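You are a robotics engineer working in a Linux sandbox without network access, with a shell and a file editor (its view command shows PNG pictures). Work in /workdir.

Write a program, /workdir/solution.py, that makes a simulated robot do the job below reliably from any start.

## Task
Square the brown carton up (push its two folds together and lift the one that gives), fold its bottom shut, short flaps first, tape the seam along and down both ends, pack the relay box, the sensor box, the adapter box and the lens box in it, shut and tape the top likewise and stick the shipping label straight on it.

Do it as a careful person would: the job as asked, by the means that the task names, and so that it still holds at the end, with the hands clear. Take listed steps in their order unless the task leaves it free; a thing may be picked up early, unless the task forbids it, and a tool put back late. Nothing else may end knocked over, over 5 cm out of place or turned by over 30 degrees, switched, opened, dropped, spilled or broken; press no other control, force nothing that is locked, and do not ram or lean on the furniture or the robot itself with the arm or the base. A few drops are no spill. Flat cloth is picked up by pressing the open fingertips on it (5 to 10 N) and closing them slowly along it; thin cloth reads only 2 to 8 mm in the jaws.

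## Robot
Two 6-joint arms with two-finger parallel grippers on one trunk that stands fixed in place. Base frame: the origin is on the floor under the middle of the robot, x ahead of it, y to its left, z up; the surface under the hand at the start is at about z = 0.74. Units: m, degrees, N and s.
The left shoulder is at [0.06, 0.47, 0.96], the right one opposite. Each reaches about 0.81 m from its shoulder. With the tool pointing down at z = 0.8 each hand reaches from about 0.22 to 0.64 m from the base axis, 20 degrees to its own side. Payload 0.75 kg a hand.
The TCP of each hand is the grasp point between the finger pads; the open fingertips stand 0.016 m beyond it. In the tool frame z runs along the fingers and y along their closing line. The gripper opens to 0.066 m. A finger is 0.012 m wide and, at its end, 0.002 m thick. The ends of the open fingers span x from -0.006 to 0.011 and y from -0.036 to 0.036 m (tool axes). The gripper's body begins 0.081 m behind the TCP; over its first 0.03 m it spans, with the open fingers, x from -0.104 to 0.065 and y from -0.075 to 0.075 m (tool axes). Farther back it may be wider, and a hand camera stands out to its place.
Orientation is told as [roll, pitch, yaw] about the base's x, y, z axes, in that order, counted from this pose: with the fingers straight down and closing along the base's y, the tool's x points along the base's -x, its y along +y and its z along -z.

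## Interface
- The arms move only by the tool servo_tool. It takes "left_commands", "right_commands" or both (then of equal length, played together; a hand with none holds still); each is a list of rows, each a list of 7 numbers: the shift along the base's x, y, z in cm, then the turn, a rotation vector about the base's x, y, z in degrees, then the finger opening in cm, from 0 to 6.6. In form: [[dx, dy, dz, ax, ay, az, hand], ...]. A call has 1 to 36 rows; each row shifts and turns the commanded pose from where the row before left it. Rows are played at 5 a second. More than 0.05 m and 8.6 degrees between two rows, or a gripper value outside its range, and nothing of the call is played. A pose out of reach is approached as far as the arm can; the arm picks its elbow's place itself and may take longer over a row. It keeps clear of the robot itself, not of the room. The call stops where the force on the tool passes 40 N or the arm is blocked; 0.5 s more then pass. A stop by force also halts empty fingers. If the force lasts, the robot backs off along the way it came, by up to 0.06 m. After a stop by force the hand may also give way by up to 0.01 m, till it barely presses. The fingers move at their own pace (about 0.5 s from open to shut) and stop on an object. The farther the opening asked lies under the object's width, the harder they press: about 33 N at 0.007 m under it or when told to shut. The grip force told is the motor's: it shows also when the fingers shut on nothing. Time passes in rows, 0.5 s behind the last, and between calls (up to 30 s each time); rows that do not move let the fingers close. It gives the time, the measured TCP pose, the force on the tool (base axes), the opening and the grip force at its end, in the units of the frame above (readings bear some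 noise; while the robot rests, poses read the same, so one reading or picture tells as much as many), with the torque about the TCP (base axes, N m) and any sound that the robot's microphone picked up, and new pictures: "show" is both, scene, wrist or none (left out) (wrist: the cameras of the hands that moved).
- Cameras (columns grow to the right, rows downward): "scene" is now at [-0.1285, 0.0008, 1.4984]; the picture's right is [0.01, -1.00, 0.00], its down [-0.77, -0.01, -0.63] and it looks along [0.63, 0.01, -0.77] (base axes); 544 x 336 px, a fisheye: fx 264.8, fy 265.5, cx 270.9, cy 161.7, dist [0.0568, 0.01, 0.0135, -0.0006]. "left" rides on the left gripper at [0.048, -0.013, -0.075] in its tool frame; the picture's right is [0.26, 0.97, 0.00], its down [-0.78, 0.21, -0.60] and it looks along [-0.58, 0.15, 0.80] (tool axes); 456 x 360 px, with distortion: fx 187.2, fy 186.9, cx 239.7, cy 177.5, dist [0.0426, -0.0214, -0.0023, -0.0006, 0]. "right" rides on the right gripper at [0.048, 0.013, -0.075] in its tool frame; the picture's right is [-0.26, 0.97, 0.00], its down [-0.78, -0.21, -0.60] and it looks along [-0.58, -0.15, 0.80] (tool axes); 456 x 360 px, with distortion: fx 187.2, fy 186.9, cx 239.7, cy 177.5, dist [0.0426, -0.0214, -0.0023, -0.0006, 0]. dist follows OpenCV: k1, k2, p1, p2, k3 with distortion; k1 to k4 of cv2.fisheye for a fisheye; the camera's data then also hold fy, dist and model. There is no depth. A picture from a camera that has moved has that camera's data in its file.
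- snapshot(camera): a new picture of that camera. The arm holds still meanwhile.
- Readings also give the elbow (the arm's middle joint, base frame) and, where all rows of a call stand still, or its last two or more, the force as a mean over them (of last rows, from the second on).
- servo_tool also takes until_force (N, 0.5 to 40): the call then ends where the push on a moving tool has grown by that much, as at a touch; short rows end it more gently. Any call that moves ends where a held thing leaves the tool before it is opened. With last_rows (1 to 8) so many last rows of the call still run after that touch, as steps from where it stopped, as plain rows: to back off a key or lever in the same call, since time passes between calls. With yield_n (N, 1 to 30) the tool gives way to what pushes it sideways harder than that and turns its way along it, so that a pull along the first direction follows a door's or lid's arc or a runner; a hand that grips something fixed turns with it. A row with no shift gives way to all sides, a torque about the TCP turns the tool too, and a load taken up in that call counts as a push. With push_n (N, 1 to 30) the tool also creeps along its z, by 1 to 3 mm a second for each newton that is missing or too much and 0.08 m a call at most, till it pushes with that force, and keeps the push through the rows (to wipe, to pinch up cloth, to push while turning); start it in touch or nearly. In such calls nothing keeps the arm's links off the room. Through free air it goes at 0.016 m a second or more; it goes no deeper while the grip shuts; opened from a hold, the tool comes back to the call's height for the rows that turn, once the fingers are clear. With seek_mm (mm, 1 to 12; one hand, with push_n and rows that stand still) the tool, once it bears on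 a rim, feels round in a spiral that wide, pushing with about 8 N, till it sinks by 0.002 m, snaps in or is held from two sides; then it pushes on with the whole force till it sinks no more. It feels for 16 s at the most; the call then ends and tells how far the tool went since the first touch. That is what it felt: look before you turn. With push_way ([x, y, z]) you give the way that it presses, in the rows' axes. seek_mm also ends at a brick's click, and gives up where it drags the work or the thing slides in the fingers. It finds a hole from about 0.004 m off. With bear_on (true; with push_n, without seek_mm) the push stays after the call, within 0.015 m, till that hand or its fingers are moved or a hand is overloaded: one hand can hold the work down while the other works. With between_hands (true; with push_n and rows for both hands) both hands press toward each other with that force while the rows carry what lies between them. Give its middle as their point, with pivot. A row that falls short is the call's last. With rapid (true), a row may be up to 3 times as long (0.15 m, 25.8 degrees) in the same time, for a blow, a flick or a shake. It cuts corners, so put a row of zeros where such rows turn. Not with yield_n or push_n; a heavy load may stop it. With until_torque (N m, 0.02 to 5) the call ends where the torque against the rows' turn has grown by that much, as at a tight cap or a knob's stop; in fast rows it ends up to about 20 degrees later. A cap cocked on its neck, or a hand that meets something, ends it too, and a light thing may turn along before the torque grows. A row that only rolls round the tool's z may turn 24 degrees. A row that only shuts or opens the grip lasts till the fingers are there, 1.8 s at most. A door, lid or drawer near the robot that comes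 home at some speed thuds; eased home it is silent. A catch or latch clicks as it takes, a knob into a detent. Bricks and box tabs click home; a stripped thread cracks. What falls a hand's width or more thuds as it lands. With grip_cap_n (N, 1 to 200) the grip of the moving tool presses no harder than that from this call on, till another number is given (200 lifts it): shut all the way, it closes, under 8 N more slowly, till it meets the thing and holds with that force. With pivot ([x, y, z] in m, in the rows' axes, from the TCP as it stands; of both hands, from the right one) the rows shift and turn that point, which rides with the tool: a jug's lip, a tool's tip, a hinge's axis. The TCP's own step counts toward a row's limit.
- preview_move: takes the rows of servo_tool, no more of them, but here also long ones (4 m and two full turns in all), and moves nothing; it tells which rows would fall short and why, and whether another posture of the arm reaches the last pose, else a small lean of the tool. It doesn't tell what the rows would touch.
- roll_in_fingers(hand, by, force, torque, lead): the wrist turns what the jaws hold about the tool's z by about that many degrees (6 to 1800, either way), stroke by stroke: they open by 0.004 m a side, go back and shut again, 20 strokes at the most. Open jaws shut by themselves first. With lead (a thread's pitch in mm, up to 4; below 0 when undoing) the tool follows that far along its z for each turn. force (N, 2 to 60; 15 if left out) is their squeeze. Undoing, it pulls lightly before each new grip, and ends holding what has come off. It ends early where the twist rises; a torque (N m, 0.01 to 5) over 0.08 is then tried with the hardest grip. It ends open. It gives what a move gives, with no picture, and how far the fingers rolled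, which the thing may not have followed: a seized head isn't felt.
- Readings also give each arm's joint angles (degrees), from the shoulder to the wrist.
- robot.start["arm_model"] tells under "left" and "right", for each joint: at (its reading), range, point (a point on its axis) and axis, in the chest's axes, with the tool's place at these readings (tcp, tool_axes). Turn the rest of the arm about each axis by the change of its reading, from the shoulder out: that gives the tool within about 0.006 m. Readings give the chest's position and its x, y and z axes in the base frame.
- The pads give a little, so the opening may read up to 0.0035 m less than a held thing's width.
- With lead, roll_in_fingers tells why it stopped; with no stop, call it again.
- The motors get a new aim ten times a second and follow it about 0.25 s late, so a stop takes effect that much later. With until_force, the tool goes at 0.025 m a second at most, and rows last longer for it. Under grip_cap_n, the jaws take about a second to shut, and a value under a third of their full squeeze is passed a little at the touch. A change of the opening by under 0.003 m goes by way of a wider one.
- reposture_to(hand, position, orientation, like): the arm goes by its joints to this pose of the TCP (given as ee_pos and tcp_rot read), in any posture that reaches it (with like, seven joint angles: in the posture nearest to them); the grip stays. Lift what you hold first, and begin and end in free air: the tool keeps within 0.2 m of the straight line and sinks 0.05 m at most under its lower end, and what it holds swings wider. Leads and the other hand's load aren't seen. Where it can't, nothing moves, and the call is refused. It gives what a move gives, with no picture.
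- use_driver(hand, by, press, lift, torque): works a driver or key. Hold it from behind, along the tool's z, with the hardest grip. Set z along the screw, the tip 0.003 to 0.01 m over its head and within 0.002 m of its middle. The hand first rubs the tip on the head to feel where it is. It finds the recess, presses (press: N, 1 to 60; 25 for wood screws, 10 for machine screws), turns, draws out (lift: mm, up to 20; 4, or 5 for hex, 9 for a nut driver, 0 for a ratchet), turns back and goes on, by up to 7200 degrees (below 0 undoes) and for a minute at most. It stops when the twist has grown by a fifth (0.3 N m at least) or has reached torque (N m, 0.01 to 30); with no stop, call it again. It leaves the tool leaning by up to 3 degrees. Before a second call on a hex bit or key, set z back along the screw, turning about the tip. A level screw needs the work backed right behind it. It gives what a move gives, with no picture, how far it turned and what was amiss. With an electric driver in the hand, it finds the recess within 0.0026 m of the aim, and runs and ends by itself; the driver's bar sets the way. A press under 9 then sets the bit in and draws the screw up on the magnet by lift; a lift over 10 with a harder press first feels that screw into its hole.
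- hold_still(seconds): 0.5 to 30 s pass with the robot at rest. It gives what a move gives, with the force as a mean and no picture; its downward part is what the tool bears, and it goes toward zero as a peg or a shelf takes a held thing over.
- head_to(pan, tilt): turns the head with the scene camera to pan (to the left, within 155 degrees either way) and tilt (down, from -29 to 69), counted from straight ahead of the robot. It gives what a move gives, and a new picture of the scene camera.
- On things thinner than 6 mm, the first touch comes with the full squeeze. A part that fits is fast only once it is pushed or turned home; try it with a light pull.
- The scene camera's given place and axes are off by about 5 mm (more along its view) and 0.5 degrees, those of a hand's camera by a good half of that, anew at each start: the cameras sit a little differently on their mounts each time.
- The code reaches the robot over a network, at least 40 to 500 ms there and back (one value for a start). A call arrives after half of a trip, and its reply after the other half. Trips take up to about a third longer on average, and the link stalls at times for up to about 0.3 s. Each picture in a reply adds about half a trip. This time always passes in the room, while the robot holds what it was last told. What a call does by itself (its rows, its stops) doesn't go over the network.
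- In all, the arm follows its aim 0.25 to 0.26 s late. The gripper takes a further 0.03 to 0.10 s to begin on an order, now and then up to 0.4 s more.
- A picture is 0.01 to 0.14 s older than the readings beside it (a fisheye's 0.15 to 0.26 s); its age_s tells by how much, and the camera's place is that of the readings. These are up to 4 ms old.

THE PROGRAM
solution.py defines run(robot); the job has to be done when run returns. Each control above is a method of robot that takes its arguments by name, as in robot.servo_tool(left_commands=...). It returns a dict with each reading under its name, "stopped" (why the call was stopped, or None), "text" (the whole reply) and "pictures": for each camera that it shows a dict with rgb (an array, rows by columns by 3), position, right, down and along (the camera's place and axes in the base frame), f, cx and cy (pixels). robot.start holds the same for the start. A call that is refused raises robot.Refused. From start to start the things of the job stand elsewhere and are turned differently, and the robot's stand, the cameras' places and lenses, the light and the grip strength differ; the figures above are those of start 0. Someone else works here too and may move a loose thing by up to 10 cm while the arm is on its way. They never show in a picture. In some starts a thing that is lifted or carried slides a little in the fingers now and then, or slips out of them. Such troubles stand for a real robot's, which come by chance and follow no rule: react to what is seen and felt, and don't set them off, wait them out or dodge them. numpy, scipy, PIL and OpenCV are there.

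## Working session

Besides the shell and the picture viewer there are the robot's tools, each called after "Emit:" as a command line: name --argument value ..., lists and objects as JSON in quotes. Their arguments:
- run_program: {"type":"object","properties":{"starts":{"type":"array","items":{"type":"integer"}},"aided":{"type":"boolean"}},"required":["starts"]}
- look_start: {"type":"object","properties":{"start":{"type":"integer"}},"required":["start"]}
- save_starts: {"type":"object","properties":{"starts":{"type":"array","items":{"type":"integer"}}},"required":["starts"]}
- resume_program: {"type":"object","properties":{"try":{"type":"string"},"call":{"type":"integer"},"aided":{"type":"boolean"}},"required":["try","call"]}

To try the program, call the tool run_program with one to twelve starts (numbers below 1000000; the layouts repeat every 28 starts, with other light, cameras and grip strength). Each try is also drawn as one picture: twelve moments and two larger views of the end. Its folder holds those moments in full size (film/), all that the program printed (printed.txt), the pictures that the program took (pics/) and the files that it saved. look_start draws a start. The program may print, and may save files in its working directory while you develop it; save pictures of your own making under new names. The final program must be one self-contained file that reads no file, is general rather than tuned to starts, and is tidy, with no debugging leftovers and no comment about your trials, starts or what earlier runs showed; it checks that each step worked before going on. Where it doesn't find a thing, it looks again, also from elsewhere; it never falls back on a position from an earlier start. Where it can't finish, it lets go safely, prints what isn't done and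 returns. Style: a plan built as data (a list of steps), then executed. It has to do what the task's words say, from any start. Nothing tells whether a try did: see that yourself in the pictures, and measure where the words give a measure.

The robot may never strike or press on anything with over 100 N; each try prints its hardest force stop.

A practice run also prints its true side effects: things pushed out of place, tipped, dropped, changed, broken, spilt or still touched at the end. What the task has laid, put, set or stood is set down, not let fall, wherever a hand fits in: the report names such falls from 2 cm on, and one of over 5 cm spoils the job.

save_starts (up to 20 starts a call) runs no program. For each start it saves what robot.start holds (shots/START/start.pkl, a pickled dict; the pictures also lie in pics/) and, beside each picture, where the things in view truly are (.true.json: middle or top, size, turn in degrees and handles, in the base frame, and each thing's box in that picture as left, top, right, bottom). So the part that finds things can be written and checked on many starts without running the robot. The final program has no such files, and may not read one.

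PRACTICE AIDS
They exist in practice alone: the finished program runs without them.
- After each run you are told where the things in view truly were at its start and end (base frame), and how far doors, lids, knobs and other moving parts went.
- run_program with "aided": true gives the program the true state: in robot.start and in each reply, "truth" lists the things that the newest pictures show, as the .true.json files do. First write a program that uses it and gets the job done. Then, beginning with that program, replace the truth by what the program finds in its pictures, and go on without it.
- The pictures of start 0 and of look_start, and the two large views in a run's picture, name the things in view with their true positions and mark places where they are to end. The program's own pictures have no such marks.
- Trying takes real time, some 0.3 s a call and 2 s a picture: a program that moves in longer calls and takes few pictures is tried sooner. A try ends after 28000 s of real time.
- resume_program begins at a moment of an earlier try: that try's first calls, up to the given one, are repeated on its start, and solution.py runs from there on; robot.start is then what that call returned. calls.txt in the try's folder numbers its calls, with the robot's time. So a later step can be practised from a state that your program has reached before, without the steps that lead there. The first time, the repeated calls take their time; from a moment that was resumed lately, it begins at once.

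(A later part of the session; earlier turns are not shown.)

View /workdir/runs/035_start22/film.png

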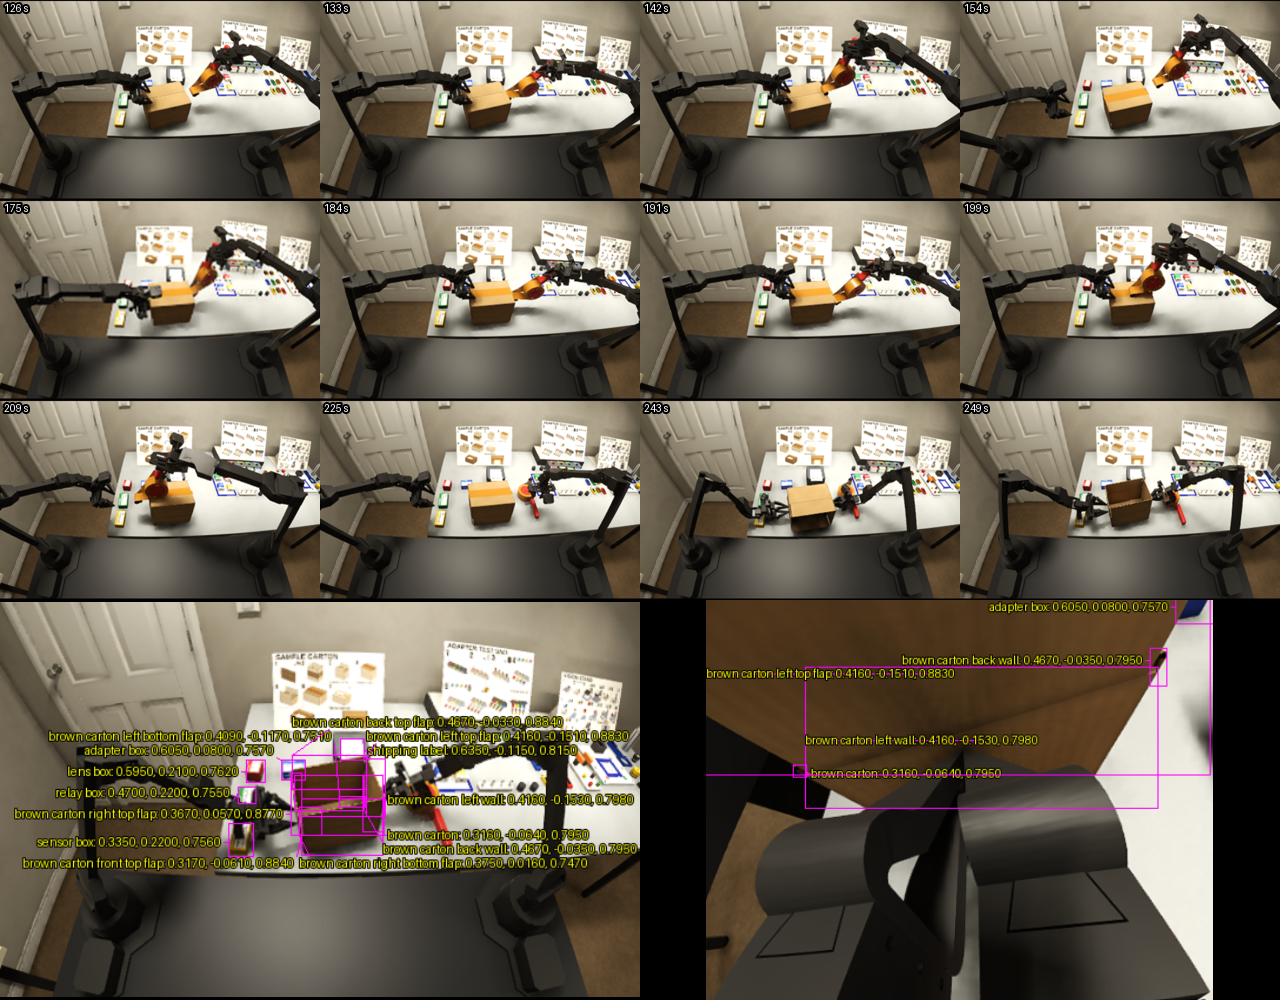

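```bash
cd /workdir; cat dev/core.py; cat dev/p4.py dev/p5.py
```

```text
import numpy as np
import cv2
from scipy.spatial.transform import Rotation

X, Y, Z = np.eye(3)
HANDS = ("left", "right")
SIDE = {"left": 1.0, "right": -1.0}
DOWN = np.diag([-1.0, 1.0, -1.0])
TIP = np.array([0.0025, 0.0, 0.016])
OPEN = 0.066


class Trouble(Exception):
    """A step did not give what it should."""


# ---------------------------------------------------------------- geometry

def unit(v):
    v = np.asarray(v, float)
    return v / np.linalg.norm(v)


def rot(axis, degrees):
    return Rotation.from_rotvec(unit(axis) * np.radians(degrees)).as_matrix()


def rotvec(R):
    return np.degrees(Rotation.from_matrix(R).as_rotvec())


def from_rotvec(v):
    return Rotation.from_rotvec(np.radians(v)).as_matrix()


def axes(z, x=None, y=None):
    """The rotation with this z whose x, or y, lies nearest to the one given."""
    z = unit(z)
    if x is None:
        x = np.cross(y, z)
    x = unit(x - np.dot(x, z) * z)
    return np.column_stack([x, np.cross(z, x), z])


def pose(p=(0, 0, 0), R=np.eye(3)):
    T = np.eye(4)
    T[:3, :3], T[:3, 3] = R, p
    return T


def inv(T):
    return pose(-T[:3, :3].T @ T[:3, 3], T[:3, :3].T)


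def at(T, points):
    return np.asarray(points, float) @ T[:3, :3].T + T[:3, 3]


def shifted(T, by):
    return pose(T[:3, 3] + by, T[:3, :3])


def turned(T, point, axis, degrees):
    R = rot(axis, degrees)
    return pose(point + R @ (T[:3, 3] - point), R @ T[:3, :3])


def between(A, B, s):
    R = from_rotvec(s * rotvec(B[:3, :3] @ A[:3, :3].T)) @ A[:3, :3]
    return pose(A[:3, 3] + s * (B[:3, 3] - A[:3, 3]), R)


def apart(A, B):
    return np.linalg.norm(B[:3, 3] - A[:3, 3]), np.linalg.norm(rotvec(B[:3, :3] @ A[:3, :3].T))


# ---------------------------------------------------------------- the arms

class Arm:
    """Kinematics of one arm. All poses are those of the point between the fingertips."""

    JOINTS = [0, 1, 3, 4, 5, 6]
    PLAY = np.array([0.15, 0.15, 0.55, 0.2, 0.25, 0.18])
    PLAY_PER_LEVER = np.array([0, 2.2, 0, 0, 0, 0])
    SAG_PER_LEVER = np.array([0, 2.7, 1.5, 0, 0, 0])
    GIVE = np.array([0.4, 0.3, 0.2, 0.8, 0.5, 1.0])
    FLEX_PER_LEVER = np.array([0, 0, -0.6, -2.1, 0.6, 0])

    def __init__(self, name, start):
        model, chest = start["arm_model"][name], np.array(start["chest position"])
        self.name = name
        self.zero = np.array(model["at"])[self.JOINTS]
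        self.range = np.array(model["range"])[self.JOINTS]
        self.points = np.array(model["point"])[self.JOINTS] + chest
        self.axes = np.array([unit(model["axis"][j]) for j in self.JOINTS])
        R = Rotation.from_matrix(np.array(model["tool_axes"]).T).as_matrix()
        self.tool = pose(np.array(model["tcp"]) + chest + R @ TIP, R)
        self.offset = np.zeros(6)
        self.read(start)
        self.grip = min(OPEN, self.gap)
        self.slip, self.push = np.zeros(6), np.zeros(3)
        self.contact, self.weight, self.middle = np.zeros(3), 0.0, np.zeros(3)
        self.aim = self.q.copy()
        self.command = self.fk(self.lead(self.q))

    def read(self, reply):
        name = self.name
        R = Rotation.from_euler("xyz", reply[name + "_tcp_rot"], degrees=True).as_matrix() @ DOWN
        self.reading = pose(np.array(reply[name + "_ee_pos"]) + R @ TIP, R)
        self.angles = self.ik(self.reading, np.array(reply[name + "_joint angles"])[self.JOINTS], 2)[0]
        self.q = self.angles + self.offset + self.FLEX_PER_LEVER * self.levers(self.angles)
        self.now = self.fk(self.q)
        self.gap = reply[name + "_finger_gap"]
        self.force = np.array(reply[name + "_wrist_force"])

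    def chain(self, q):
        turns = from_rotvec(self.axes * (q - self.zero)[:, None])
        T, ways, points = np.eye(4), [], []
        for R, way, point in zip(turns, self.axes, self.points):
            ways.append(T[:3, :3] @ way)
            points.append(at(T, point))
            T = T @ pose(point - R @ point, R)
        return T @ self.tool, np.array(ways), np.array(points)

    def fk(self, q):
        return self.chain(q)[0]

    def ik(self, T, q, rounds=40):
        """Joint angles for a pose, from q on, and by how much they miss it."""
        for _ in range(rounds):
            now, ways, points = self.chain(q)
            miss = np.r_[T[:3, 3] - now[:3, 3], 0.2 * np.radians(rotvec(T[:3, :3] @ now[:3, :3].T))]
            if np.linalg.norm(miss) < 5e-5:
                break
            J = np.vstack([np.cross(ways, now[:3, 3] - points).T, 0.2 * ways.T])
            step = np.degrees(J.T @ np.linalg.solve(J @ J.T + 5e-5 * np.eye(6), miss))
            step *= min(1.0, 20 / np.abs(step).max())
            q = np.clip(q + step, self.range[:, 0] + 1, self.range[:, 1] - 1)
        return q, np.linalg.norm(miss)

    def levers(self, q):
        """Each joint's lever for the weight of the hand."""
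        T, ways, points = self.chain(q)
        return np.cross(ways, at(T, [0, 0, -0.126]) - points)[:, 2]

    def lead(self, q):
        """The angles to ask for so that sag and friction leave the joints at q."""
        lever = self.levers(q)
        play = self.PLAY + self.PLAY_PER_LEVER * np.abs(lever)
        T, ways, points = self.chain(q)
        give = self.GIVE * (np.cross(ways, at(T, self.contact) - points) @ self.push
                            + np.cross(ways, at(T, self.middle) - points)[:, 2] * self.weight)
        return q - self.offset + (self.SAG_PER_LEVER - self.FLEX_PER_LEVER) * lever + self.slip * play + give

    def row(self, q, grip):
        """The next row for servo_tool, which takes the joints to q."""
        self.slip = np.clip(self.slip + (q - self.aim) / 0.06, -1, 1)
        self.aim, self.grip = q, grip
        old, new = self.command @ pose(-TIP), self.fk(self.lead(q)) @ pose(-TIP)
        far, angle = apart(old, new)
        new = between(old, new, min(1.0, 0.049 / max(far, 1e-9), 8.5 / max(angle, 1e-9)))
        self.command = new @ pose(TIP)
        shift, turn = new[:3, 3] - old[:3, 3], rotvec(new[:3, :3] @ old[:3, :3].T)
        return [float(v) for v in (*(100 * shift), *turn, min(6.6, 100 * grip))]
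def gun_pose(b):
    t=b.tr(names=['gun'])['red tape gun'];R=rot(Z,t['yaw'])
    return pose(np.array(t['centre'])+R@[.1415,-.0495,0],R)
def gun_true(b,tag=''):
    t=b.tr(names=['c inside','c left wall','c front bottom','c back bottom']).get('red tape gun')
    if t is None: print('no gun');return
    T=inv(b.R.now);print(tag,'gun c',(at(T,t['centre'])*1000).round(1),'h',(at(T,t['handles'][0])*1000).round(1),'tilt',t['tilt'],'yaw',t['yaw'],t['centre'],'gap',round(b.R.gap*1000,1))
def grip(gam,gx=-.19,gz=-.016): return pose([gx,.031,gz],rot(Y,-gam)@rot(Z,180)@DOWN)
def take_gun(b,G):
    H=G@grip(5)
    b.repo('right',shifted(H,Z*.08),like=[20,27,113,0,40,-160])
    b.go(dict(right=shifted(H,Z*.06),gr=.045),dict(right=H,step=.02),dict(gr=0,n=4));b.rep('right');gun_true(b)
    nose=at(G,[.012,0,-.029])
    b.go(*[dict(right=turned(G,nose,G[:3,1],a)@grip(5+a),fr=Z*2) for a in np.linspace(0,52,8)[1:]]);gun_true(b)
    b.go(dict(right=shifted(b.goal['right'],Z*.1),fr=Z*4.5));gun_true(b)
def held(b):
    """gun frame in the tool frame, from truth (roll about its x taken from the tool)"""
    t=b.tr(names=[],quiet=True)['red tape gun'];T=inv(b.R.now)
    if DRY: return inv(grip(52))
    c,h=at(T,t['centre']),at(T,t['handles'][0]);d=c-h;d[1]=0;x=unit(d)
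    R=np.column_stack([x,-Y,np.cross(x,-Y)]);p=c+R@[.1415,-.0495,0]
    print('held gamma',np.degrees(np.arctan2(x[2],x[0])).round(1),p,inv(pose(p,R))[:3,3])
    return pose(p,R)
def gun_at(s,h,phi):
    f=np.radians(phi);x=-(Z*np.cos(f)-Y*np.sin(f));y=-Y*np.cos(f)-Z*np.sin(f)
    return pose([0,s,h],np.column_stack([x,y,np.cross(x,y)]))
def roller_true(b,F,tag=''):
    T=b.tr(names=['c inside','c front bottom','c back bottom','c front top','c back top']);t=T.get('red tape gun')
    if t is None or DRY: return np.zeros(3)
    c,h=at(inv(F),t['centre']),at(inv(F),t['handles'][0]);d=unit(c-h);z=unit(-X+d*d[0]);x=rot(z,-11.06)@d;y=np.cross(z,x)
    p=c+x*.1415-y*.0495-Z*.0035;e=at(inv(F)@b.R.now,b.R.contact)-Z*.0035
    print(tag,'roller true',(p*1000).round(1),'phi',np.degrees(np.arctan2(x[1],-x[2])).round(1),'model',(e*1000).round(1),'gap',round(b.R.gap*1000,1));return p-e
def tape(b,F):
    K=grip(52)
    def W(s,h,phi,fy=0,fz=0,**k): return dict(right=F@gun_at(s,h+.0035,phi)@K,fr=Z*(4.5-fz)+F[:3,1]*fy,**k)
    b.swing('right',W(-.19,.0,20)['right'],like=[20,-10,110,20,50,10],f=Z*4.5);b.rep('right')
    b.go(W(-.15,-.04,20));K=inv(held(b))
    b.R.contact=inv(K)[:3,3];b.R.middle=at(inv(K),[-.11,.04,0]);b.R.weight=2.8
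    def W(s,h,phi,fy=0,fz=0,**k): return dict(right=F@gun_at(s,h+.0035,phi)@K,fr=-Z*fz+F[:3,1]*fy,**k)
    def look(tag): roller_true(b,F,tag);b.snap('left')
    b.go(W(-.135,-.03,15));e=roller_true(b,F,'before')
    K=inv(pose(inv(K)[:3,3]+b.R.now[:3,:3].T@F[:3,:3]@e,inv(K)[:3,:3]));b.R.contact=inv(K)[:3,3]
    b.go(W(-.13,-.03,15));look('before')
    b.go(W(-.1205,-.03,15,step=.005),W(-.119,-.03,15,3,n=3));look('wall')
    b.go(W(-.119,-.0,15,3,step=.008));look('up')
    b.go(W(-.12,.02,15,n=3),W(-.10,.022,15,n=3));look('over')
    b.go(W(-.095,.012,15,n=2),W(-.095,.011,15,0,4,n=2),W(-.06,.011,15,0,4,step=.01));look('top')
    b.go(W(.03,.011,18,0,4,step=.015));look('mid')
    b.go(dict(left=shifted(b.goal['left'],Z*.03+F[:3,1]*.02)),dict(left=F@pose([-.03,.27,.02],axes([.1,-.6,-.8],y=X))))
    b.go(W(.095,.011,22,0,4,step=.015),W(.11,.012,22,0,1,step=.008),W(.14,.012,14,step=.01),W(.165,0,8,step=.01));look('beyond')
    for k in((.163,-.02,6),(.16,-.03,5),(.157,-.038,5),(.153,-.045,5)):
        r=b.go(W(*k,step=.006));look('down')
        if 'snap' in r['text']: break
    b.go(W(.19,.0,15),W(.18,.05,25),W(-.2,.06,20));b.tr()
    return K
def put_gun(b,G):
    nose=at(G,[.012,0,-.029]);P=lambda a,z=0:shifted(turned(G,nose,G[:3,1],a)@grip(5+a),Z*z)
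    b.swing('right',P(47,.1),like=[22,10,110,0,60,-160])
    b.go(dict(right=P(47,.02)),dict(right=P(47,0),step=.006));gun_true(b);b.R.weight=1.5
    b.go(*[dict(right=P(a)) for a in np.linspace(47,0,8)[1:]]);gun_true(b);b.R.weight=0;b.R.contact=np.zeros(3)
    b.go(dict(gr=.045,n=3),dict(right=P(0,.08)));gun_true(b)
def wipe(b,F):
    R={h:axes([0,-.55*SIDE[h],-.83],y=X*SIDE[h]) for h in HANDS}
    def P(s,z,f=0,**k): return dict(**{h:F@pose([0,s*SIDE[h],z],R[h]) for h in HANDS},fl=-F[:3,1]*f,fr=F[:3,1]*f,**k)
    b.go(dict(right=shifted(b.goal['right'],Z*.12)))
    b.swing('right',P(.17,.03)['right'],like=[40,10,110,0,30,-50])
    b.go(P(.17,.0,gl=.066,gr=.066));b.snap('left');b.snap('right')
    b.go(P(.15,.04,gl=0,gr=0),P(.112,.02),P(.112,.0,step=.005),P(.111,-.01,3,step=.005));b.rep('left');b.rep('right');b.tr(names=['c inside'])
    b.go(P(.111,-.06,4,step=.008));b.rep('left');b.rep('right');b.tr(names=['c inside'])
    b.go(P(.14,-.05),P(.17,.0,gl=.066,gr=.066));b.snap('left');b.snap('right')
def heard(r,w): return any(l.startswith('heard') and w in l for l in r['text'].split('\n'))
def ready_gun(b,F):
    K=grip(52)
    def W(s,h,phi,fy=0,fz=0,**k): return dict(right=F@gun_at(s,h+.0035,phi)@K,fr=Z*(4.5-fz)+F[:3,1]*fy,**k)
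    b.swing('right',W(-.19,.0,20)['right'],like=[20,-10,110,20,50,10],f=Z*4.5);b.rep('right')
    b.go(W(-.15,-.04,20));K=inv(held(b))
    b.R.contact=inv(K)[:3,3];b.R.middle=at(inv(K),[-.11,.04,0]);b.R.weight=2.8
    def W(s,h,phi,fy=0,fz=0,**k): return dict(right=F@gun_at(s,h+.0035,phi)@K,fr=-Z*fz+F[:3,1]*fy,**k)
    b.go(W(-.135,-.03,15));e=roller_true(b,F,'before')
    K=inv(pose(inv(K)[:3,3]+b.R.now[:3,:3].T@F[:3,:3]@e,inv(K)[:3,:3]));b.R.contact=inv(K)[:3,3]
    return K
def strip(b,F,K,full):
    def W(s,h,phi,fy=0,fz=0,**k): return dict(right=F@gun_at(s,h+.0035,phi)@K,fr=-Z*fz+F[:3,1]*fy,**k)
    def look(tag): roller_true(b,F,tag)
    hold=b.goal['left']
    L=lambda f,fy=0:dict(left=hold,fl=-Z*f-F[:3,1]*fy)
    b.go(W(-.14,-.025,46,**L(14)),W(-.1205,-.025,46,step=.007));look('wall')
    for f in(7,9,11,13,15):
        r=b.go(W(-.1205,-.025,46,f,n=3,**L(14,f*.3)));look('press %d'%f)
        if heard(r,'rip'): break
    b.go(W(-.1205,-.025,46,f+1.5,n=2),W(-.1205,.005,44,f+1.5,step=.005));look('up')
    b.go(W(-.1205,.035,38,f+1.5,step=.005));look('up2')
    b.go(W(-.105,.035,20,n=3,**L(10)));look('over')
    b.go(W(-.105,.015,12,n=3),W(-.103,.011,12,0,5,n=3));look('down')
    b.go(W(-.03,.011,15,0,5,step=.012));look('mid')
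    b.go(W(.0,.011,15,0,5,step=.012),dict(left=shifted(b.goal['left'],Z*.03+F[:3,1]*.02)),dict(left=F@pose([-.03,.27,.02],axes([.1,-.6,-.8],y=X))))
    b.go(W(.095,.011,22,0,5,step=.015),W(.11,.012,22,0,1,step=.008),W(.145,.012,20,step=.01));look('beyond')
    for k in((.15,-.015,18),(.149,-.026,17),(.147,-.03,20)):
        r=b.go(W(*k,step=.006));look('cut')
        if heard(r,'snap'): break
    b.go(W(.165,.0,18),W(.16,.05,25),W(-.16,.06,20))
def spin(b,F,K,half,goal):
    """F: top frame whose y points left; half: outer half sizes along F's x and y; turns it by +90 deg"""
    yaw=np.degrees(np.arctan2(F[1,0],F[0,0]))
    def W(k,gap,h=-.03,**kw):
        T=pose(F[:3,3]*(1-k)+k*np.r_[goal[:2],F[2,3]],rot(Z,yaw+(goal[2]+90-yaw)*k))
        lean=np.interp(k,[0,1],[35,10]);out=np.interp(k,[0,1],[8,25])
        R=rot(X,-lean)@rot(Y,out)@axes(-Z,x=X)
        left=T@pose(np.array([half[0]+gap,half[1]-.028,h])+R@[.0085,0,0],R)
        Rg=rot(Z,-90+np.interp(k,[0,1],[38,12]))@gun_at(0,0,10)[:3,:3]
        right=T@pose(np.array([-half[0]-.012-gap,-half[1]+.028,h])-Rg@[0,0,-.029],Rg)@K
        return dict(left=left,right=right,**kw)
    b.go(W(0,.02,.05,gl=0));b.rep('left');b.rep('right')
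    b.go(W(0,.02),W(0,.003,step=.008),*[W(k,.0) for k in np.linspace(0,1,19)[1:]]);b.rep('left');b.rep('right');b.tr(names=['c inside'])
    b.go(W(1,.02,step=.01),W(1,.02,.05))
def any_frame(b,z,near,dry):
    T=b.tr(names=['c inside']);c=np.array(T['c inside']['top']);a=(T['c inside']['yaw']+90-near+45)%90-45+near
    if DRY and not b.r._old: c,a=dry[:2],dry[2]
    print('frame',c,a)
    return pose([c[0],c[1],z],rot(Z,a))
def seal(b,F,K):
    z=F[2,3];goal=(.38,-.06,12)
    strip(b,F,K,True)
    spin(b,any_frame(b,z,12,goal),K,(.0785,.1085),goal)
    spin(b,any_frame(b,z,12,goal),K,(.1085,.0785),goal)
    F=any_frame(b,z,12,goal)
    L=lambda z,**k:dict(left=F@pose([0,.075,z],LEFT_HOLD),**k)
    b.go(L(.06,gl=.066,right=F@gun_at(-.16,.05,20)@K),L(.012),L(.006,fl=-Z*8,n=3),dict(right=F@gun_at(-.15,-.03,30)@K))
    strip(b,F,K,False)
def look_ends(b,F):
    R={h:axes([0,-.55*SIDE[h],-.83],y=X*SIDE[h]) for h in HANDS}
    def P(s,z,f=0,**k): return dict(**{h:F@pose([0,s*SIDE[h],z],R[h]) for h in HANDS},fl=-F[:3,1]*f,fr=F[:3,1]*f,**k)
    b.go(dict(right=shifted(b.goal['right'],Z*.12)))
    b.swing('right',P(.17,.03)['right'],like=[40,10,110,0,30,-50])
    b.go(P(.17,.0,gl=.066,gr=.066));b.snap('left');b.snap('right')
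```

```bash
cd /workdir; cat dev/p1.py dev/p2.py dev/p3.py
```

```text
def side(h,a,u,v):
    s=SIDE[h];out=v*s
    R=axes(-Z*np.cos(np.radians(a))-out*np.sin(np.radians(a)),x=out)
    return lambda p:pose(p+R@np.array([.0085,0,0]),R)
def frame(b):
    T=b.tr(names=[]); c=np.array(T['c inside']['top']); a=np.radians(T['c inside']['yaw']+90)
    u=np.array([np.cos(a),np.sin(a),0]);v=np.array([-u[1],u[0],0]);c=c+u*.045;c[2]=.74
    return c,u,v
def square(b,robot):
    b.up(robot.head_to(pan=0,tilt=50))
    b.repo('left',side('left',17,X,Y)(np.array([.4,.16,.88])));b.repo('right',side('right',17,X,Y)(np.array([.38,-.24,.88])))
    aL,aR,hL,hR=20,20,.002,.0087
    c,u,v=frame(b)
    L=c+v*.105+Z*hL;Q=c-v*.255+Z*hR;fl=side('left',aL,u,v);fr=side('right',aR,u,v)
    b.go(dict(left=fl(L+v*.01+Z*.06),right=fr(Q-v*.008+Z*.06),gl=.035,gr=.035),dict(left=fl(L+v*.01),right=fr(Q-v*.008),step=.015),dict(left=fl(L+v*.004),right=fr(Q-v*.004),n=2))
    r=b.go(dict(left=fl(L-v*.014),right=fr(Q+v*.014),step=.004),dict(right=fr(Q+v*.018+Z*.012),step=.004),dict(right=fr(Q+v*.02+Z*.025),step=.004))
    b.rep('right');b.tr(names=['c left wall'])
    def arc(th,slide,pre,rad,aL,aR):
        t=np.radians(th);B=c-v*(.105+slide)+Z*.0035
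        return dict(left=side('left',aL,u,v)(L-v*(pre+slide)+Z*.001),right=side('right',aR,u,v)(B+rad*(-v*np.cos(t)+Z*np.sin(t))),step=.008)
    b.go(arc(18,0,.01,.14,20,20),arc(28,0,.006,.144,20,20),arc(40,.02,.004,.147,25,20),arc(50,.04,.004,.148,30,18))
    b.rep('left');b.rep('right');b.tr(names=['c left wall','c inside'])
    b.go(arc(60,.06,.004,.149,35,15),arc(70,.08,.004,.149,40,12),arc(80,.08,.004,.148,45,10))
    b.rep('left');b.rep('right');b.tr(names=['c left wall','c inside'])
    b.go(arc(83,.08,.004,.14,45,10))
    b.rep('right')
    b.go(dict(left=shifted(b.goal['left'],v*.06+Z*.06)),dict(left=shifted(b.goal['left'],v*.12+Z*.2)))
    b.rep('right');b.tr(names=['c left wall','c inside'])
    def drag(*ths,rad=.142):
        b.go(*[dict(right=arc(t,.08,0,rad,0,10)['right'],step=.008) for t in ths])
        b.rep('right');b.tr(names=['c left wall','c inside'])
    drag(90,100);drag(110,120)
    drag(130,134)
    b.up(robot.hold_still(seconds=10))
    b.go(*[dict(right=arc(t,.08,0,.146,0,10)['right'],step=.015) for t in (130,120,110,100,90)],dict(right=arc(90,.08,0,.19,0,10)['right']))
def squeeze_pose(h,C,e3,phi0,tilt,gap):
    """C carton pose (x long, pointing left; z to the top flaps)"""
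    s=SIDE[h];n=C[:3,0]*s;l=C[:3,:3]@rot(X,phi0)@Z
    z=rot(l,tilt*s)@(-n);R=axes(z,y=l*s)
    edge=R[:,0]*.006*np.sign(R[:,0]@n)*min(1,abs(tilt)/5)
    return pose(at(C,[s*(.1085+gap),0,e3])+edge,R)
def lowest(C):
    P=at(C,[[a*.1085,b*.0785,c] for a in(-1,1) for b in(-1,1) for c in(-.1255,.1255)]);return P[:,2].min()
def turn_over(b,C0,deg,goal,e3,phi0,tilts,gl=.045,yaw=0):
    def Cat(s,lift):
        R=rot(Z,yaw*s)@rot(C0[:3,0],deg*s)@C0[:3,:3];C=pose(C0[:3,3]*(1-s)+s*np.r_[goal,0],R);C[2,3]+=.74+lift-lowest(C);return C
    def W(s,lift,gap,**k):
        C=Cat(s,lift);t=np.interp(s,[0,1],tilts)
        f=C[:3,0]*(8 if gap<0 else 0);gap=max(gap,-.001)
        return dict(left=squeeze_pose('left',C,e3,phi0,t,gap),right=squeeze_pose('right',C,e3,phi0,t,gap),fl=-f,fr=f,**k)
    w=W(0,0,.02)
    b.repo('left',shifted(w['left'],Z*.1),like=[33,31,110,95,47,-134]);b.repo('right',shifted(w['right'],Z*.1),like=[22,27,119,90,53,-140])
    b.go(dict(**w,gl=gl,gr=0),W(0,0,.003,step=.01),W(0,0,-.008,n=4))
    b.rep('left');b.rep('right');b.tr(names=['c left wall','c'])
    b.go(W(0,.015,-.008,step=.01),*[W(s,.015,-.008) for s in np.linspace(0,1,int(abs(deg)/10)+1)[1:]])
    b.rep('left');b.rep('right');b.tr(names=['c left wall','c'])
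    b.go(W(1,-.001,-.008,step=.005),W(1,-.001,.004,n=3),W(1,.01,.03))
    b.rep('left');b.rep('right');b.tr()
    return Cat(1,0)
def stand(b):
    T=b.tr(names=['c left wall','c']);c=np.array(T['c']['centre']);a=T['c']['yaw']+90
    C0=pose([c[0],c[1],.8185],rot(Z,a)@np.column_stack([Y,Z,X]))
    return turn_over(b,C0,90,(.36,-.05),-.015,0,(30,0),yaw=10-a)
def top_frame(b,z=.916):
    T=b.tr(names=[]);c=np.array(T['c inside']['top']);a=(T['c inside']['yaw']+180)%180-90
    if DRY and not b.r._old and b.n>150: c,a=(.36,-.05),10
    print('frame',c,a)
    return pose([c[0],c[1],z],rot(Z,a))
def short_flaps(b,F,deg=150,hold=6):
    """F: top frame, x away from the robot, y along the seam to the left, z=0 at the long hinges"""
    def W(al,off=.0055,rho=.036,lean=15,dz=0,**k):
        a=np.radians(al);w={}
        for h in HANDS:
            s=SIDE[h];d=np.array([0,-s*np.sin(a),np.cos(a)]);n=np.array([0,s*np.cos(a),np.sin(a)])
            w[h]=F@pose(np.array([0,s*.105,-.0035+dz])+rho*d+off*n,rot(X,-s*lean)@DOWN)
        return dict(**w,**k)
    w=W(0,.03,lean=25,dz=.06)
    b.go(dict(left=shifted(b.goal['left'],Y*.03+Z*.1),right=shifted(b.goal['right'],-Y*.03+Z*.1),gl=0,gr=0))
    b.repo('left',w['left'],like=[35,10,90,0,80,-55]);b.repo('right',w['right'],like=[35,10,90,0,80,-55])
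    b.go(W(0,.03,lean=25),W(0,.008,lean=25,step=.01),*[W(a,lean=np.interp(a,[0,90,deg],[25,15,3])) for a in np.linspace(0,90,10)[1:]])
    b.go(*[W(a,lean=np.interp(a,[0,90,deg],[25,15,3]),off=.004) for a in np.linspace(90,deg,7)[1:]])
    b.rep('left');b.rep('right');b.tr()
    b.up(b.r.hold_still(seconds=hold));b.tr();b.go(W(130,lean=8),W(110),W(90),W(90,.04),W(90,.1,rho=-.03))
    b.tr()
LEFT_HOLD=rot(X,-42)@rot(Z,-90)@DOWN
def long_flaps(b,F):
    def pinch(al,y=.087,**k):
        R=rot(Y,-al);return dict(left=F@pose(np.array([.075,y,0])+R@[.00175,0,.052],R@axes(-Y,x=Z)),**k)
    H=lambda z,x=-.008:F@pose([x,0,z],DOWN)
    b.repo('left',pinch(0,.16)['left'],like=[30,40,110,110,70,30])
    b.go(dict(right=H(.1),gr=.066,gl=.05),pinch(0,right=H(.03)),dict(right=H(-.018),step=.01),dict(gl=0,n=4))
    b.rep('left');b.tr()
    b.go(pinch(0,fl=-Z*4,n=2),*[pinch(a,fl=-Z*4) for a in np.linspace(0,66,9)[1:]])
    b.rep('left');b.tr()
    RH=rot(X,35)@rot(Z,90)@DOWN
    def W(al,off=None,dz=0,tilt=27,**k):
        a=np.radians(al);rho=.06-.013*al/90;R=rot(Y,-tilt)@RH
        if off is None: off=.008-.003*al/90
        d=np.array([np.sin(a),0,np.cos(a)]);n=np.array([-np.cos(a),0,np.sin(a)])
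        return dict(right=F@pose(np.array([-.075,.035,dz])+rho*d+off*n+rot(Y,-tilt)@X*.031,R),**k)
    b.go(dict(right=H(.0),step=.01),dict(right=H(.05,-.018)),dict(right=H(.1,-.018),gr=.06),W(0,.02,dz=.04),W(0,.02),W(0,step=.01),*[W(a,tilt=np.interp(a,[0,50,90],[27,35,28])) for a in np.linspace(0,90,10)[1:]])
    b.rep('left');b.rep('right');b.tr()
    b.go(dict(gl=.012,n=2),pinch(66,.14,step=.015),W(90,tilt=0,fr=-Z*6))
    b.rep('right');T=b.tr()
    if not DRY and T['c front bottom flap']['now']<70: raise Trouble('jam')
    L=lambda z,**k:dict(left=F@pose([0,.085,z],LEFT_HOLD),**k)
    b.go(dict(left=shifted(b.goal['left'],Z*.04),gl=.066),L(.05),L(.012),L(.006,fl=-Z*8,n=3))
    b.go(dict(right=shifted(b.goal['right'],Z*.08-F[:3,1]*.06)))
    b.rep('left');b.tr()
def gun_pose(b):
    t=dict(centre=[0.462,-0.314,0.769],yaw=3);R=rot(Z,t['yaw'])
    return pose(np.array(t['centre'])+R@[.142,-.0415,0],R)
def look_gun(b):
    G=gun_pose(b);H=G@pose([-.215,.02,0],DOWN)
    b.go(dict(right=shifted(H,Z*.25),gr=.06),dict(right=shifted(H,Z*.12+X*.05)));b.snap('right')
    b.go(dict(right=shifted(H,Z*.05)));b.snap('right')
    return G
```

```bash
cd /workdir; ls runs/036_start22/film runs/035_start22/pics | tr '\n' ' '; cat dev/z.py dev/mont.py | head -50; cat runs/036_start22/printed.txt | head -20; grep -n "" runs/035_start22/log.txt | sed -n '/live/,$p' | cut -c1-170 | head -90
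```

```text
runs/035_start22/pics: 097_scene.json 097_scene.png 099_scene.json 099_scene.png 101_scene.json 101_scene.png 103_scene.json 103_scene.png 105_scene.json 105_scene.png 107_scene.json 107_scene.png 109_scene.json 109_scene.png 111_scene.json 111_scene.png 113_scene.json 113_scene.png 116_scene.json 116_scene.png 118_scene.json 118_scene.png 120_scene.json 120_scene.png 124_scene.json 124_scene.png 126_scene.json 126_scene.png 130_scene.json 130_scene.png 132_scene.json 132_scene.png 135_scene.json 135_scene.png 137_scene.json 137_scene.png 139_scene.json 139_scene.png 141_scene.json 141_scene.png 143_scene.json 143_scene.png 145_scene.json 145_scene.png 147_scene.json 147_scene.png 149_scene.json 149_scene.png 151_scene.json 151_scene.png 153_scene.json 153_scene.png 155_scene.json 155_scene.png 158_scene.json 158_scene.png 160_scene.json 160_scene.png 162_scene.json 162_scene.png 164_scene.json 164_scene.png 169_scene.json 169_scene.png 171_scene.json 171_scene.png 173_scene.json 173_scene.png 174_scene.json 174_scene.png 178_left.json 178_left.png 179_right.json 179_right.png 184_scene.json 184_scene.png 186_scene.json 186_scene.png 188_scene.json 188_scene.png 190_scene.json 190_scene.png 191_scene.json 191_scene.png  runs/036_start22/film: 00_126s.png 01_141s.png 02_170s.png 03_191s.png 04_213s.png 05_226s.png 06_241s.png 07_244s.png 08_259s.png 09_259s.png 10_276s.png 11_276s.png """z.py RUN COLS SIZE file:cx:cy:w[:gamma] ... (hand pictures are turned upright)"""
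import cv2,numpy as np,sys,glob
sys.path.insert(0,'/workdir/dev')
from mont import mont
run=sorted(glob.glob(f'/workdir/runs/{sys.argv[1]}*'))[-1];s=int(sys.argv[3]);ims=[]
for a in sys.argv[4:]:
    a=a.split(':');f=glob.glob(f'{run}/pics/{a[0]}*.png')[0];cx,cy,w=map(int,a[1:4]);g=float(a[4]) if len(a)>4 else .8
    im=cv2.getRectSubPix(cv2.imread(f),(w,w),(cx,cy));im=cv2.resize((255*(im/255.)**g).astype(np.uint8),(s,s),interpolation=cv2.INTER_CUBIC)
    if 'scene' not in f: im=im[::-1,::-1].copy()
    cv2.putText(im,a[0],(3,12),0,.45,(0,255,0));ims.append(im)
mont(ims,'/workdir/view/a.png',int(sys.argv[2]))
import sys,cv2,numpy as np
def mont(files,out,cols=2,scale=1.0,crop=None,label=True):
    ims=[]
    for f in files:
        im=cv2.imread(f) if isinstance(f,str) else f
        if crop: im=im[crop[1]:crop[3],crop[0]:crop[2]]
        im=cv2.resize(im,None,fx=scale,fy=scale,interpolation=cv2.INTER_CUBIC if scale>1 else cv2.INTER_AREA)
        if label and isinstance(f,str): cv2.putText(im,'/'.join(f.split('/')[-3:])[-34:],(3,12),0,0.4,(0,255,255),1)
        ims.append(im)
    h=max(i.shape[0] for i in ims);w=max(i.shape[1] for i in ims)
    rows=(len(ims)+cols-1)//cols
    M=np.zeros((rows*h,cols*w,3),np.uint8)
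    for k,i in enumerate(ims): M[k//cols*h:k//cols*h+i.shape[0],k%cols*w:k%cols*w+i.shape[1]]=i
    cv2.imwrite(out,M)
if __name__=='__main__':
    out=sys.argv[1];cols=int(sys.argv[2]);scale=float(sys.argv[3]);crop=None;a=sys.argv[4:]
    if ',' in a[0]: crop=list(map(int,a[0].split(',')));a=a[1:]
    mont(a,out,cols,scale,crop)
Traceback (most recent call last):
  File "solution.py", line 629, in run
    pack(b,'relay');pack(b,'sensor');stage(b,'lens',(.34,.215));stage(b,'adapter',(.47,.215));pack(b,'adapter');pack(b,'lens')
                    ~~~~^^^^^^^^^^^^
  File "solution.py", line 599, in pack
    B=STAGED[n] if n in STAGED else box_pose(b,n)
                                    ~~~~~~~~^^^^^
  File "solution.py", line 568, in box_pose
    t=b.tr(names=[n])[n+' box'];return pose([*t['centre'][:2],.74],rot(Z,t['yaw']))
      ~~~~~~~~~~~~~~~^^^^^^^^^^
KeyError: 'sensor box'
73:------- live from here
74:   T#69 bbF:90 fbF:90 ftF:2 c inside:[0.372, -0.036, 0.911] y-76 tNone
75:before roller true [  -0.8 -131.4  -26. ] phi 16.6 model [  -0.  -134.   -28.5] gap 21.8
76:   T#71 bbF:90 fbF:90 ftF:2 c inside:[0.372, -0.036, 0.911] y-76 tNone
77:wall roller true [   0.7 -122.6  -29.1] phi 46.0 model [  -1.2 -122.7  -25.7] gap 21.8
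78:   T#73 bbF:90 fbF:90 ftF:2 c inside:[0.372, -0.036, 0.911] y-76 tNone
79:press 7 roller true [  -2.7 -117.8  -30.8] phi 45.3 model [  -4.2 -115.6  -24.2] gap 21.8
80:  ! 74 ['heard: rip']
81:   T#75 bbF:90 fbF:90 ftF:2 c inside:[0.372, -0.036, 0.911] y-76 tNone
82:press 9 roller true [  -1.8 -118.4  -34.1] phi 43.9 model [  -4.1 -113.4  -22.6] gap 22.1
83:   T#77 bbF:90 fbF:90 ftF:2 c inside:[0.372, -0.036, 0.911] y-76 tNone
84:up roller true [  -5.1 -117.2  -11. ] phi 40.5 model [  -8.7 -108.4    4.9] gap 22.7
85:   T#79 bbF:90 fbF:90 ftF:2 c inside:[0.372, -0.036, 0.911] y-76 tNone
86:up2 roller true [  -8.6 -104.8   31.2] phi 37.9 model [-10.  -99.9  42.7] gap 22.1
87:   T#81 bbF:90 fbF:90 ftF:2 c inside:[0.372, -0.036, 0.911] y-76 tNone
88:over roller true [  -2.7 -107.9   30.2] phi 19.9 model [  -0.4 -104.6   35.1] gap 21.8
89:  ! 82 ['heard: rip']
90:   T#83 bbF:90 fbF:90 ftF:2 c inside:[0.372, -0.036, 0.911] y-76 tNone
91:down roller true [ -2.6 -91.7  11.4] phi 16.8 model [   1.4 -103.2   12.6] gap 22.4
92:  ! 84 ['heard: rip, rip']
93:   T#85 bbF:90 fbF:90 ftF:2 c inside:[0.372, -0.036, 0.911] y-76 tNone
94:mid roller true [ -2.5 -15.8  12.4] phi 20.5 model [  0.6 -30.1  12.3] gap 22.4
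95:  ! 87 ['heard: rip']
96:   T#88 bbF:90 fbF:90 c inside:[0.374, -0.041, 0.911] y-76 tNone
97:beyond roller true [ -4.1 150.7   2.1] phi 21.6 model [ -1.6 146.   10.6] gap 21.8
98:  ! 89 ['heard: snap']
99:   T#90 bbF:90 fbF:90 c inside:[0.374, -0.041, 0.911] y-76 tNone
100:cut roller true [ -4.7 156.7 -18.8] phi 20.4 model [ -1.3 152.3  -9.7] gap 21.8
101:   T#92 c inside:[0.374, -0.041, 0.911] y-76 tNone
102:frame [ 0.374 -0.041  0.911] 14.0
103: #93 l 460,64,965 d 1.1,1.2,-0.3 r 0.1,0.1,0.2 F -12,9,-2 gap 0.0 q 35,28,74,33,61,-145 dq 0.2,-0.1,0.1,0.0,-0.2,-0.1
104: #93 r 228,-192,1138 d -1.6,1.2,-1.7 r 0.2,0.4,0.2 F -0,-12,-13 gap 21.8 q 82,-3,85,-39,108,114 dq -0.1,0.0,-0.1,-0.5,0.2,-0.2
105: #94 l 286,8,885 d 1.8,0.4,2.1 r 0.2,-0.1,-0.3 F -5,13,-1 gap 0.0 q 66,20,99,-6,35,-11 dq 0.2,0.1,0.3,-0.2,-0.5,0.8
106: #94 r 493,-205,1060 d 0.7,-0.4,0.1 r -0.4,-0.1,0.2 F -13,-6,-10 gap 21.8 q 30,3,92,6,46,6 dq -0.0,-0.1,0.3,0.3,-0.3,0.1
107:   T#95 c inside:[0.389, -0.06, 0.911] y10 tNone
108:   T#97 c inside:[0.389, -0.06, 0.911] y10 tNone
109:frame [ 0.389 -0.06   0.911] 10.0
110: #98 l 516,13,963 d 1.3,-0.1,-2.3 r 0.1,-0.2,0.1 F -21,15,-5 gap 0.0 q 36,51,32,30,78,-138 dq 0.0,-0.2,-0.1,0.1,0.4,0.2
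111: #98 r 197,-176,1138 d -2.3,1.8,-1.5 r 0.2,0.4,0.2 F 0,-13,-13 gap 21.8 q 87,1,80,-38,114,121 dq -0.2,-0.1,0.0,-0.5,0.2,-0.3
112: #99 l 309,45,882 d 2.1,1.2,-0.7 r 0.2,-0.1,-0.2 F 5,-8,-5 gap 0.0 q 60,16,105,-2,32,-18 dq 0.3,-0.1,0.1,-0.2,-0.1,0.7
113: #99 r 469,-241,1059 d -0.6,-0.5,-0.9 r -0.1,-0.1,-0.2 F -11,-5,-11 gap 21.8 q 26,-4,101,9,44,2 dq -0.1,0.2,-0.4,0.5,0.3,-0.4
114:   T#100 c inside:[0.388, -0.056, 0.911] y96 tNone
115:   T#102 c inside:[0.388, -0.056, 0.911] y96 tNone
116:frame [ 0.388 -0.056  0.911] 6.0
117:   T#105 bbF:90 btF:-0 fbF:90 c inside:[0.389, -0.056, 0.911] y96 tNone
118:wall roller true [   5.7 -123.2  -42.9] phi 43.5 model [   1.3 -126.1  -28. ] gap 22.4
119:   T#107 bbF:90 btF:-0 fbF:90 c inside:[0.389, -0.056, 0.911] y96 tNone
120:press 7 roller true [   4.7 -124.5  -53. ] phi 40.0 model [  -3.2 -118.9  -25.8] gap 23.0
121:   T#109 bbF:90 btF:-0 fbF:90 c inside:[0.389, -0.056, 0.911] y96 tNone
122:press 9 roller true [   1.5 -123.2  -53. ] phi 40.0 model [  -4.6 -117.   -25.7] gap 23.4
123:   T#111 bbF:90 btF:-0 fbF:90 c inside:[0.389, -0.056, 0.911] y96 tNone
124:press 11 roller true [   1.3 -124.3  -55.8] phi 39.2 model [  -5.2 -116.8  -25.7] gap 23.7
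125:   T#113 bbF:90 btF:-0 fbF:90 c inside:[0.389, -0.056, 0.911] y96 tNone
126:press 13 roller true [   1.2 -124.7  -55.3] phi 39.0 model [  -6.5 -115.7  -25.2] gap 23.7
127:   T#115 bbF:90 btF:-0 fbF:90 c inside:[0.389, -0.056, 0.911] y96 tNone
128:press 15 roller true [   1.3 -124.1  -56. ] phi 38.7 model [  -5.7 -113.5  -22.8] gap 24.6
129:   T#117 bbF:90 btF:-0 fbF:90 c inside:[0.389, -0.056, 0.911] y96 tNone
130:up roller true [ -10.4 -124.   -34.2] phi 34.9 model [ -13.7 -105.6    6. ] gap 26.2
131:   T#119 bbF:90 btF:-0 fbF:90 c inside:[0.389, -0.056, 0.911] y96 tNone
132:up2 roller true [-12.1 -84.   33.3] phi 41.5 model [-17.8 -91.1  49.1] gap 22.1
133:   T#121 bbF:90 btF:-0 fbF:90 c inside:[0.389, -0.056, 0.911] y96 tNone
134:over roller true [   3.8 -103.2   18.4] phi 19.8 model [  -1.7 -102.9   35. ] gap 21.8
135:  ! 122 ['heard: rip']
136:   T#123 bbF:90 btF:-0 fbF:90 c inside:[0.389, -0.056, 0.911] y96 tNone
137:down roller true [ -7.5 -75.7  11.8] phi 20.8 model [   1.7 -100.    13.8] gap 23.4
138:  ! 124 ['heard: rip']
139:   T#125 bbF:90 btF:-0 fbF:90 c inside:[0.389, -0.056, 0.911] y96 tNone
140:mid roller true [-7.9 -3.4 12. ] phi 23.3 model [  0.4 -27.6  13.7] gap 23.4
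141:  ! 126 ['heard: rip']
142:  ! 127 ['heard: rip, snap']
143:   T#128 bbF:90 fbF:90 c inside:[0.389, -0.056, 0.911] y96 tNone
144:beyond roller true [-10.7 152.3  -4. ] phi 21.5 model [ -1.9 146.2  10.9] gap 21.8
145:   T#130 bbF:90 btF:0 fbF:90 c inside:[0.389, -0.056, 0.911] y96 tNone
146:cut roller true [ -6.1 160.5 -19.4] phi 20.7 model [  0.6 154.8  -3.5] gap 21.8
147:   T#132 bbF:90 btF:0 fbF:90 c inside:[0.389, -0.056, 0.911] y96 tNone
148:cut roller true [ -8.  164.9 -19.3] phi 21.3 model [  2.8 157.2  -4.4] gap 21.8
149:   T#134 bbF:90 btF:1 fbF:90 c inside:[0.389, -0.056, 0.911] y96 tNone
150:cut roller true [ -8.8 168.4 -13.4] phi 26.3 model [  3.1 156.4  -1.8] gap 22.1
151:   T#138 c inside:[0.389, -0.056, 0.911] y96 tNone lw:92
152: gun c [ 52.1 -21.1  34. ] h [ -3.2  -5.  -42.2] tilt 49 yaw 1.0 [0.542, -0.31, 0.868] gap 21.8
153:   T#140 c inside:[0.389, -0.056, 0.911] y96 tNone lw:92
154: gun c [ 67.5 -19.9 -13.4] h [-25.8  -3.8 -24.8] tilt 2 yaw 2.0 [0.481, -0.312, 0.773] gap 21.8
155:   T#142 bbF:90 c inside:[0.389, -0.056, 0.911] y96 tNone lw:92
156: gun c [ 59.2 -16.8  69.7] h [-34.4  -0.7  61.2] tilt 0 yaw 2.0 [0.48, -0.313, 0.769] gap 44.8
157:   T#143 
158:frame [ 0.389 -0.056  0.911] 6.0
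159: #151 l 383,57,841 d 5.7,2.8,0.7 r 0.2,0.2,1.2 F -10,22,8 gap 45.1 q 37,29,114,107,40,-138 dq 0.4,0.2,0.1,-0.2,0.7,-0.6
160: #151 r 403,-168,840 d 2.4,-2.6,-0.7 r -0.1,0.1,-0.3 F -10,-19,6 gap 0.0 q 18,30,113,80,59,-137 dq 0.4,-0.1,0.2,0.3,-0.0,-0.2
161:   T#152 c inside:[0.391, -0.051, 0.911] y95 tNone
162: #153 l 351,53,828 d 1.0,2.7,-5.7 r 0.9,0.3,0.3 F 4,10,3 gap 45.4 q 38,47,119,135,79,-80 dq 0.3,-0.4,-0.2,0.1,0.5,0.2
```

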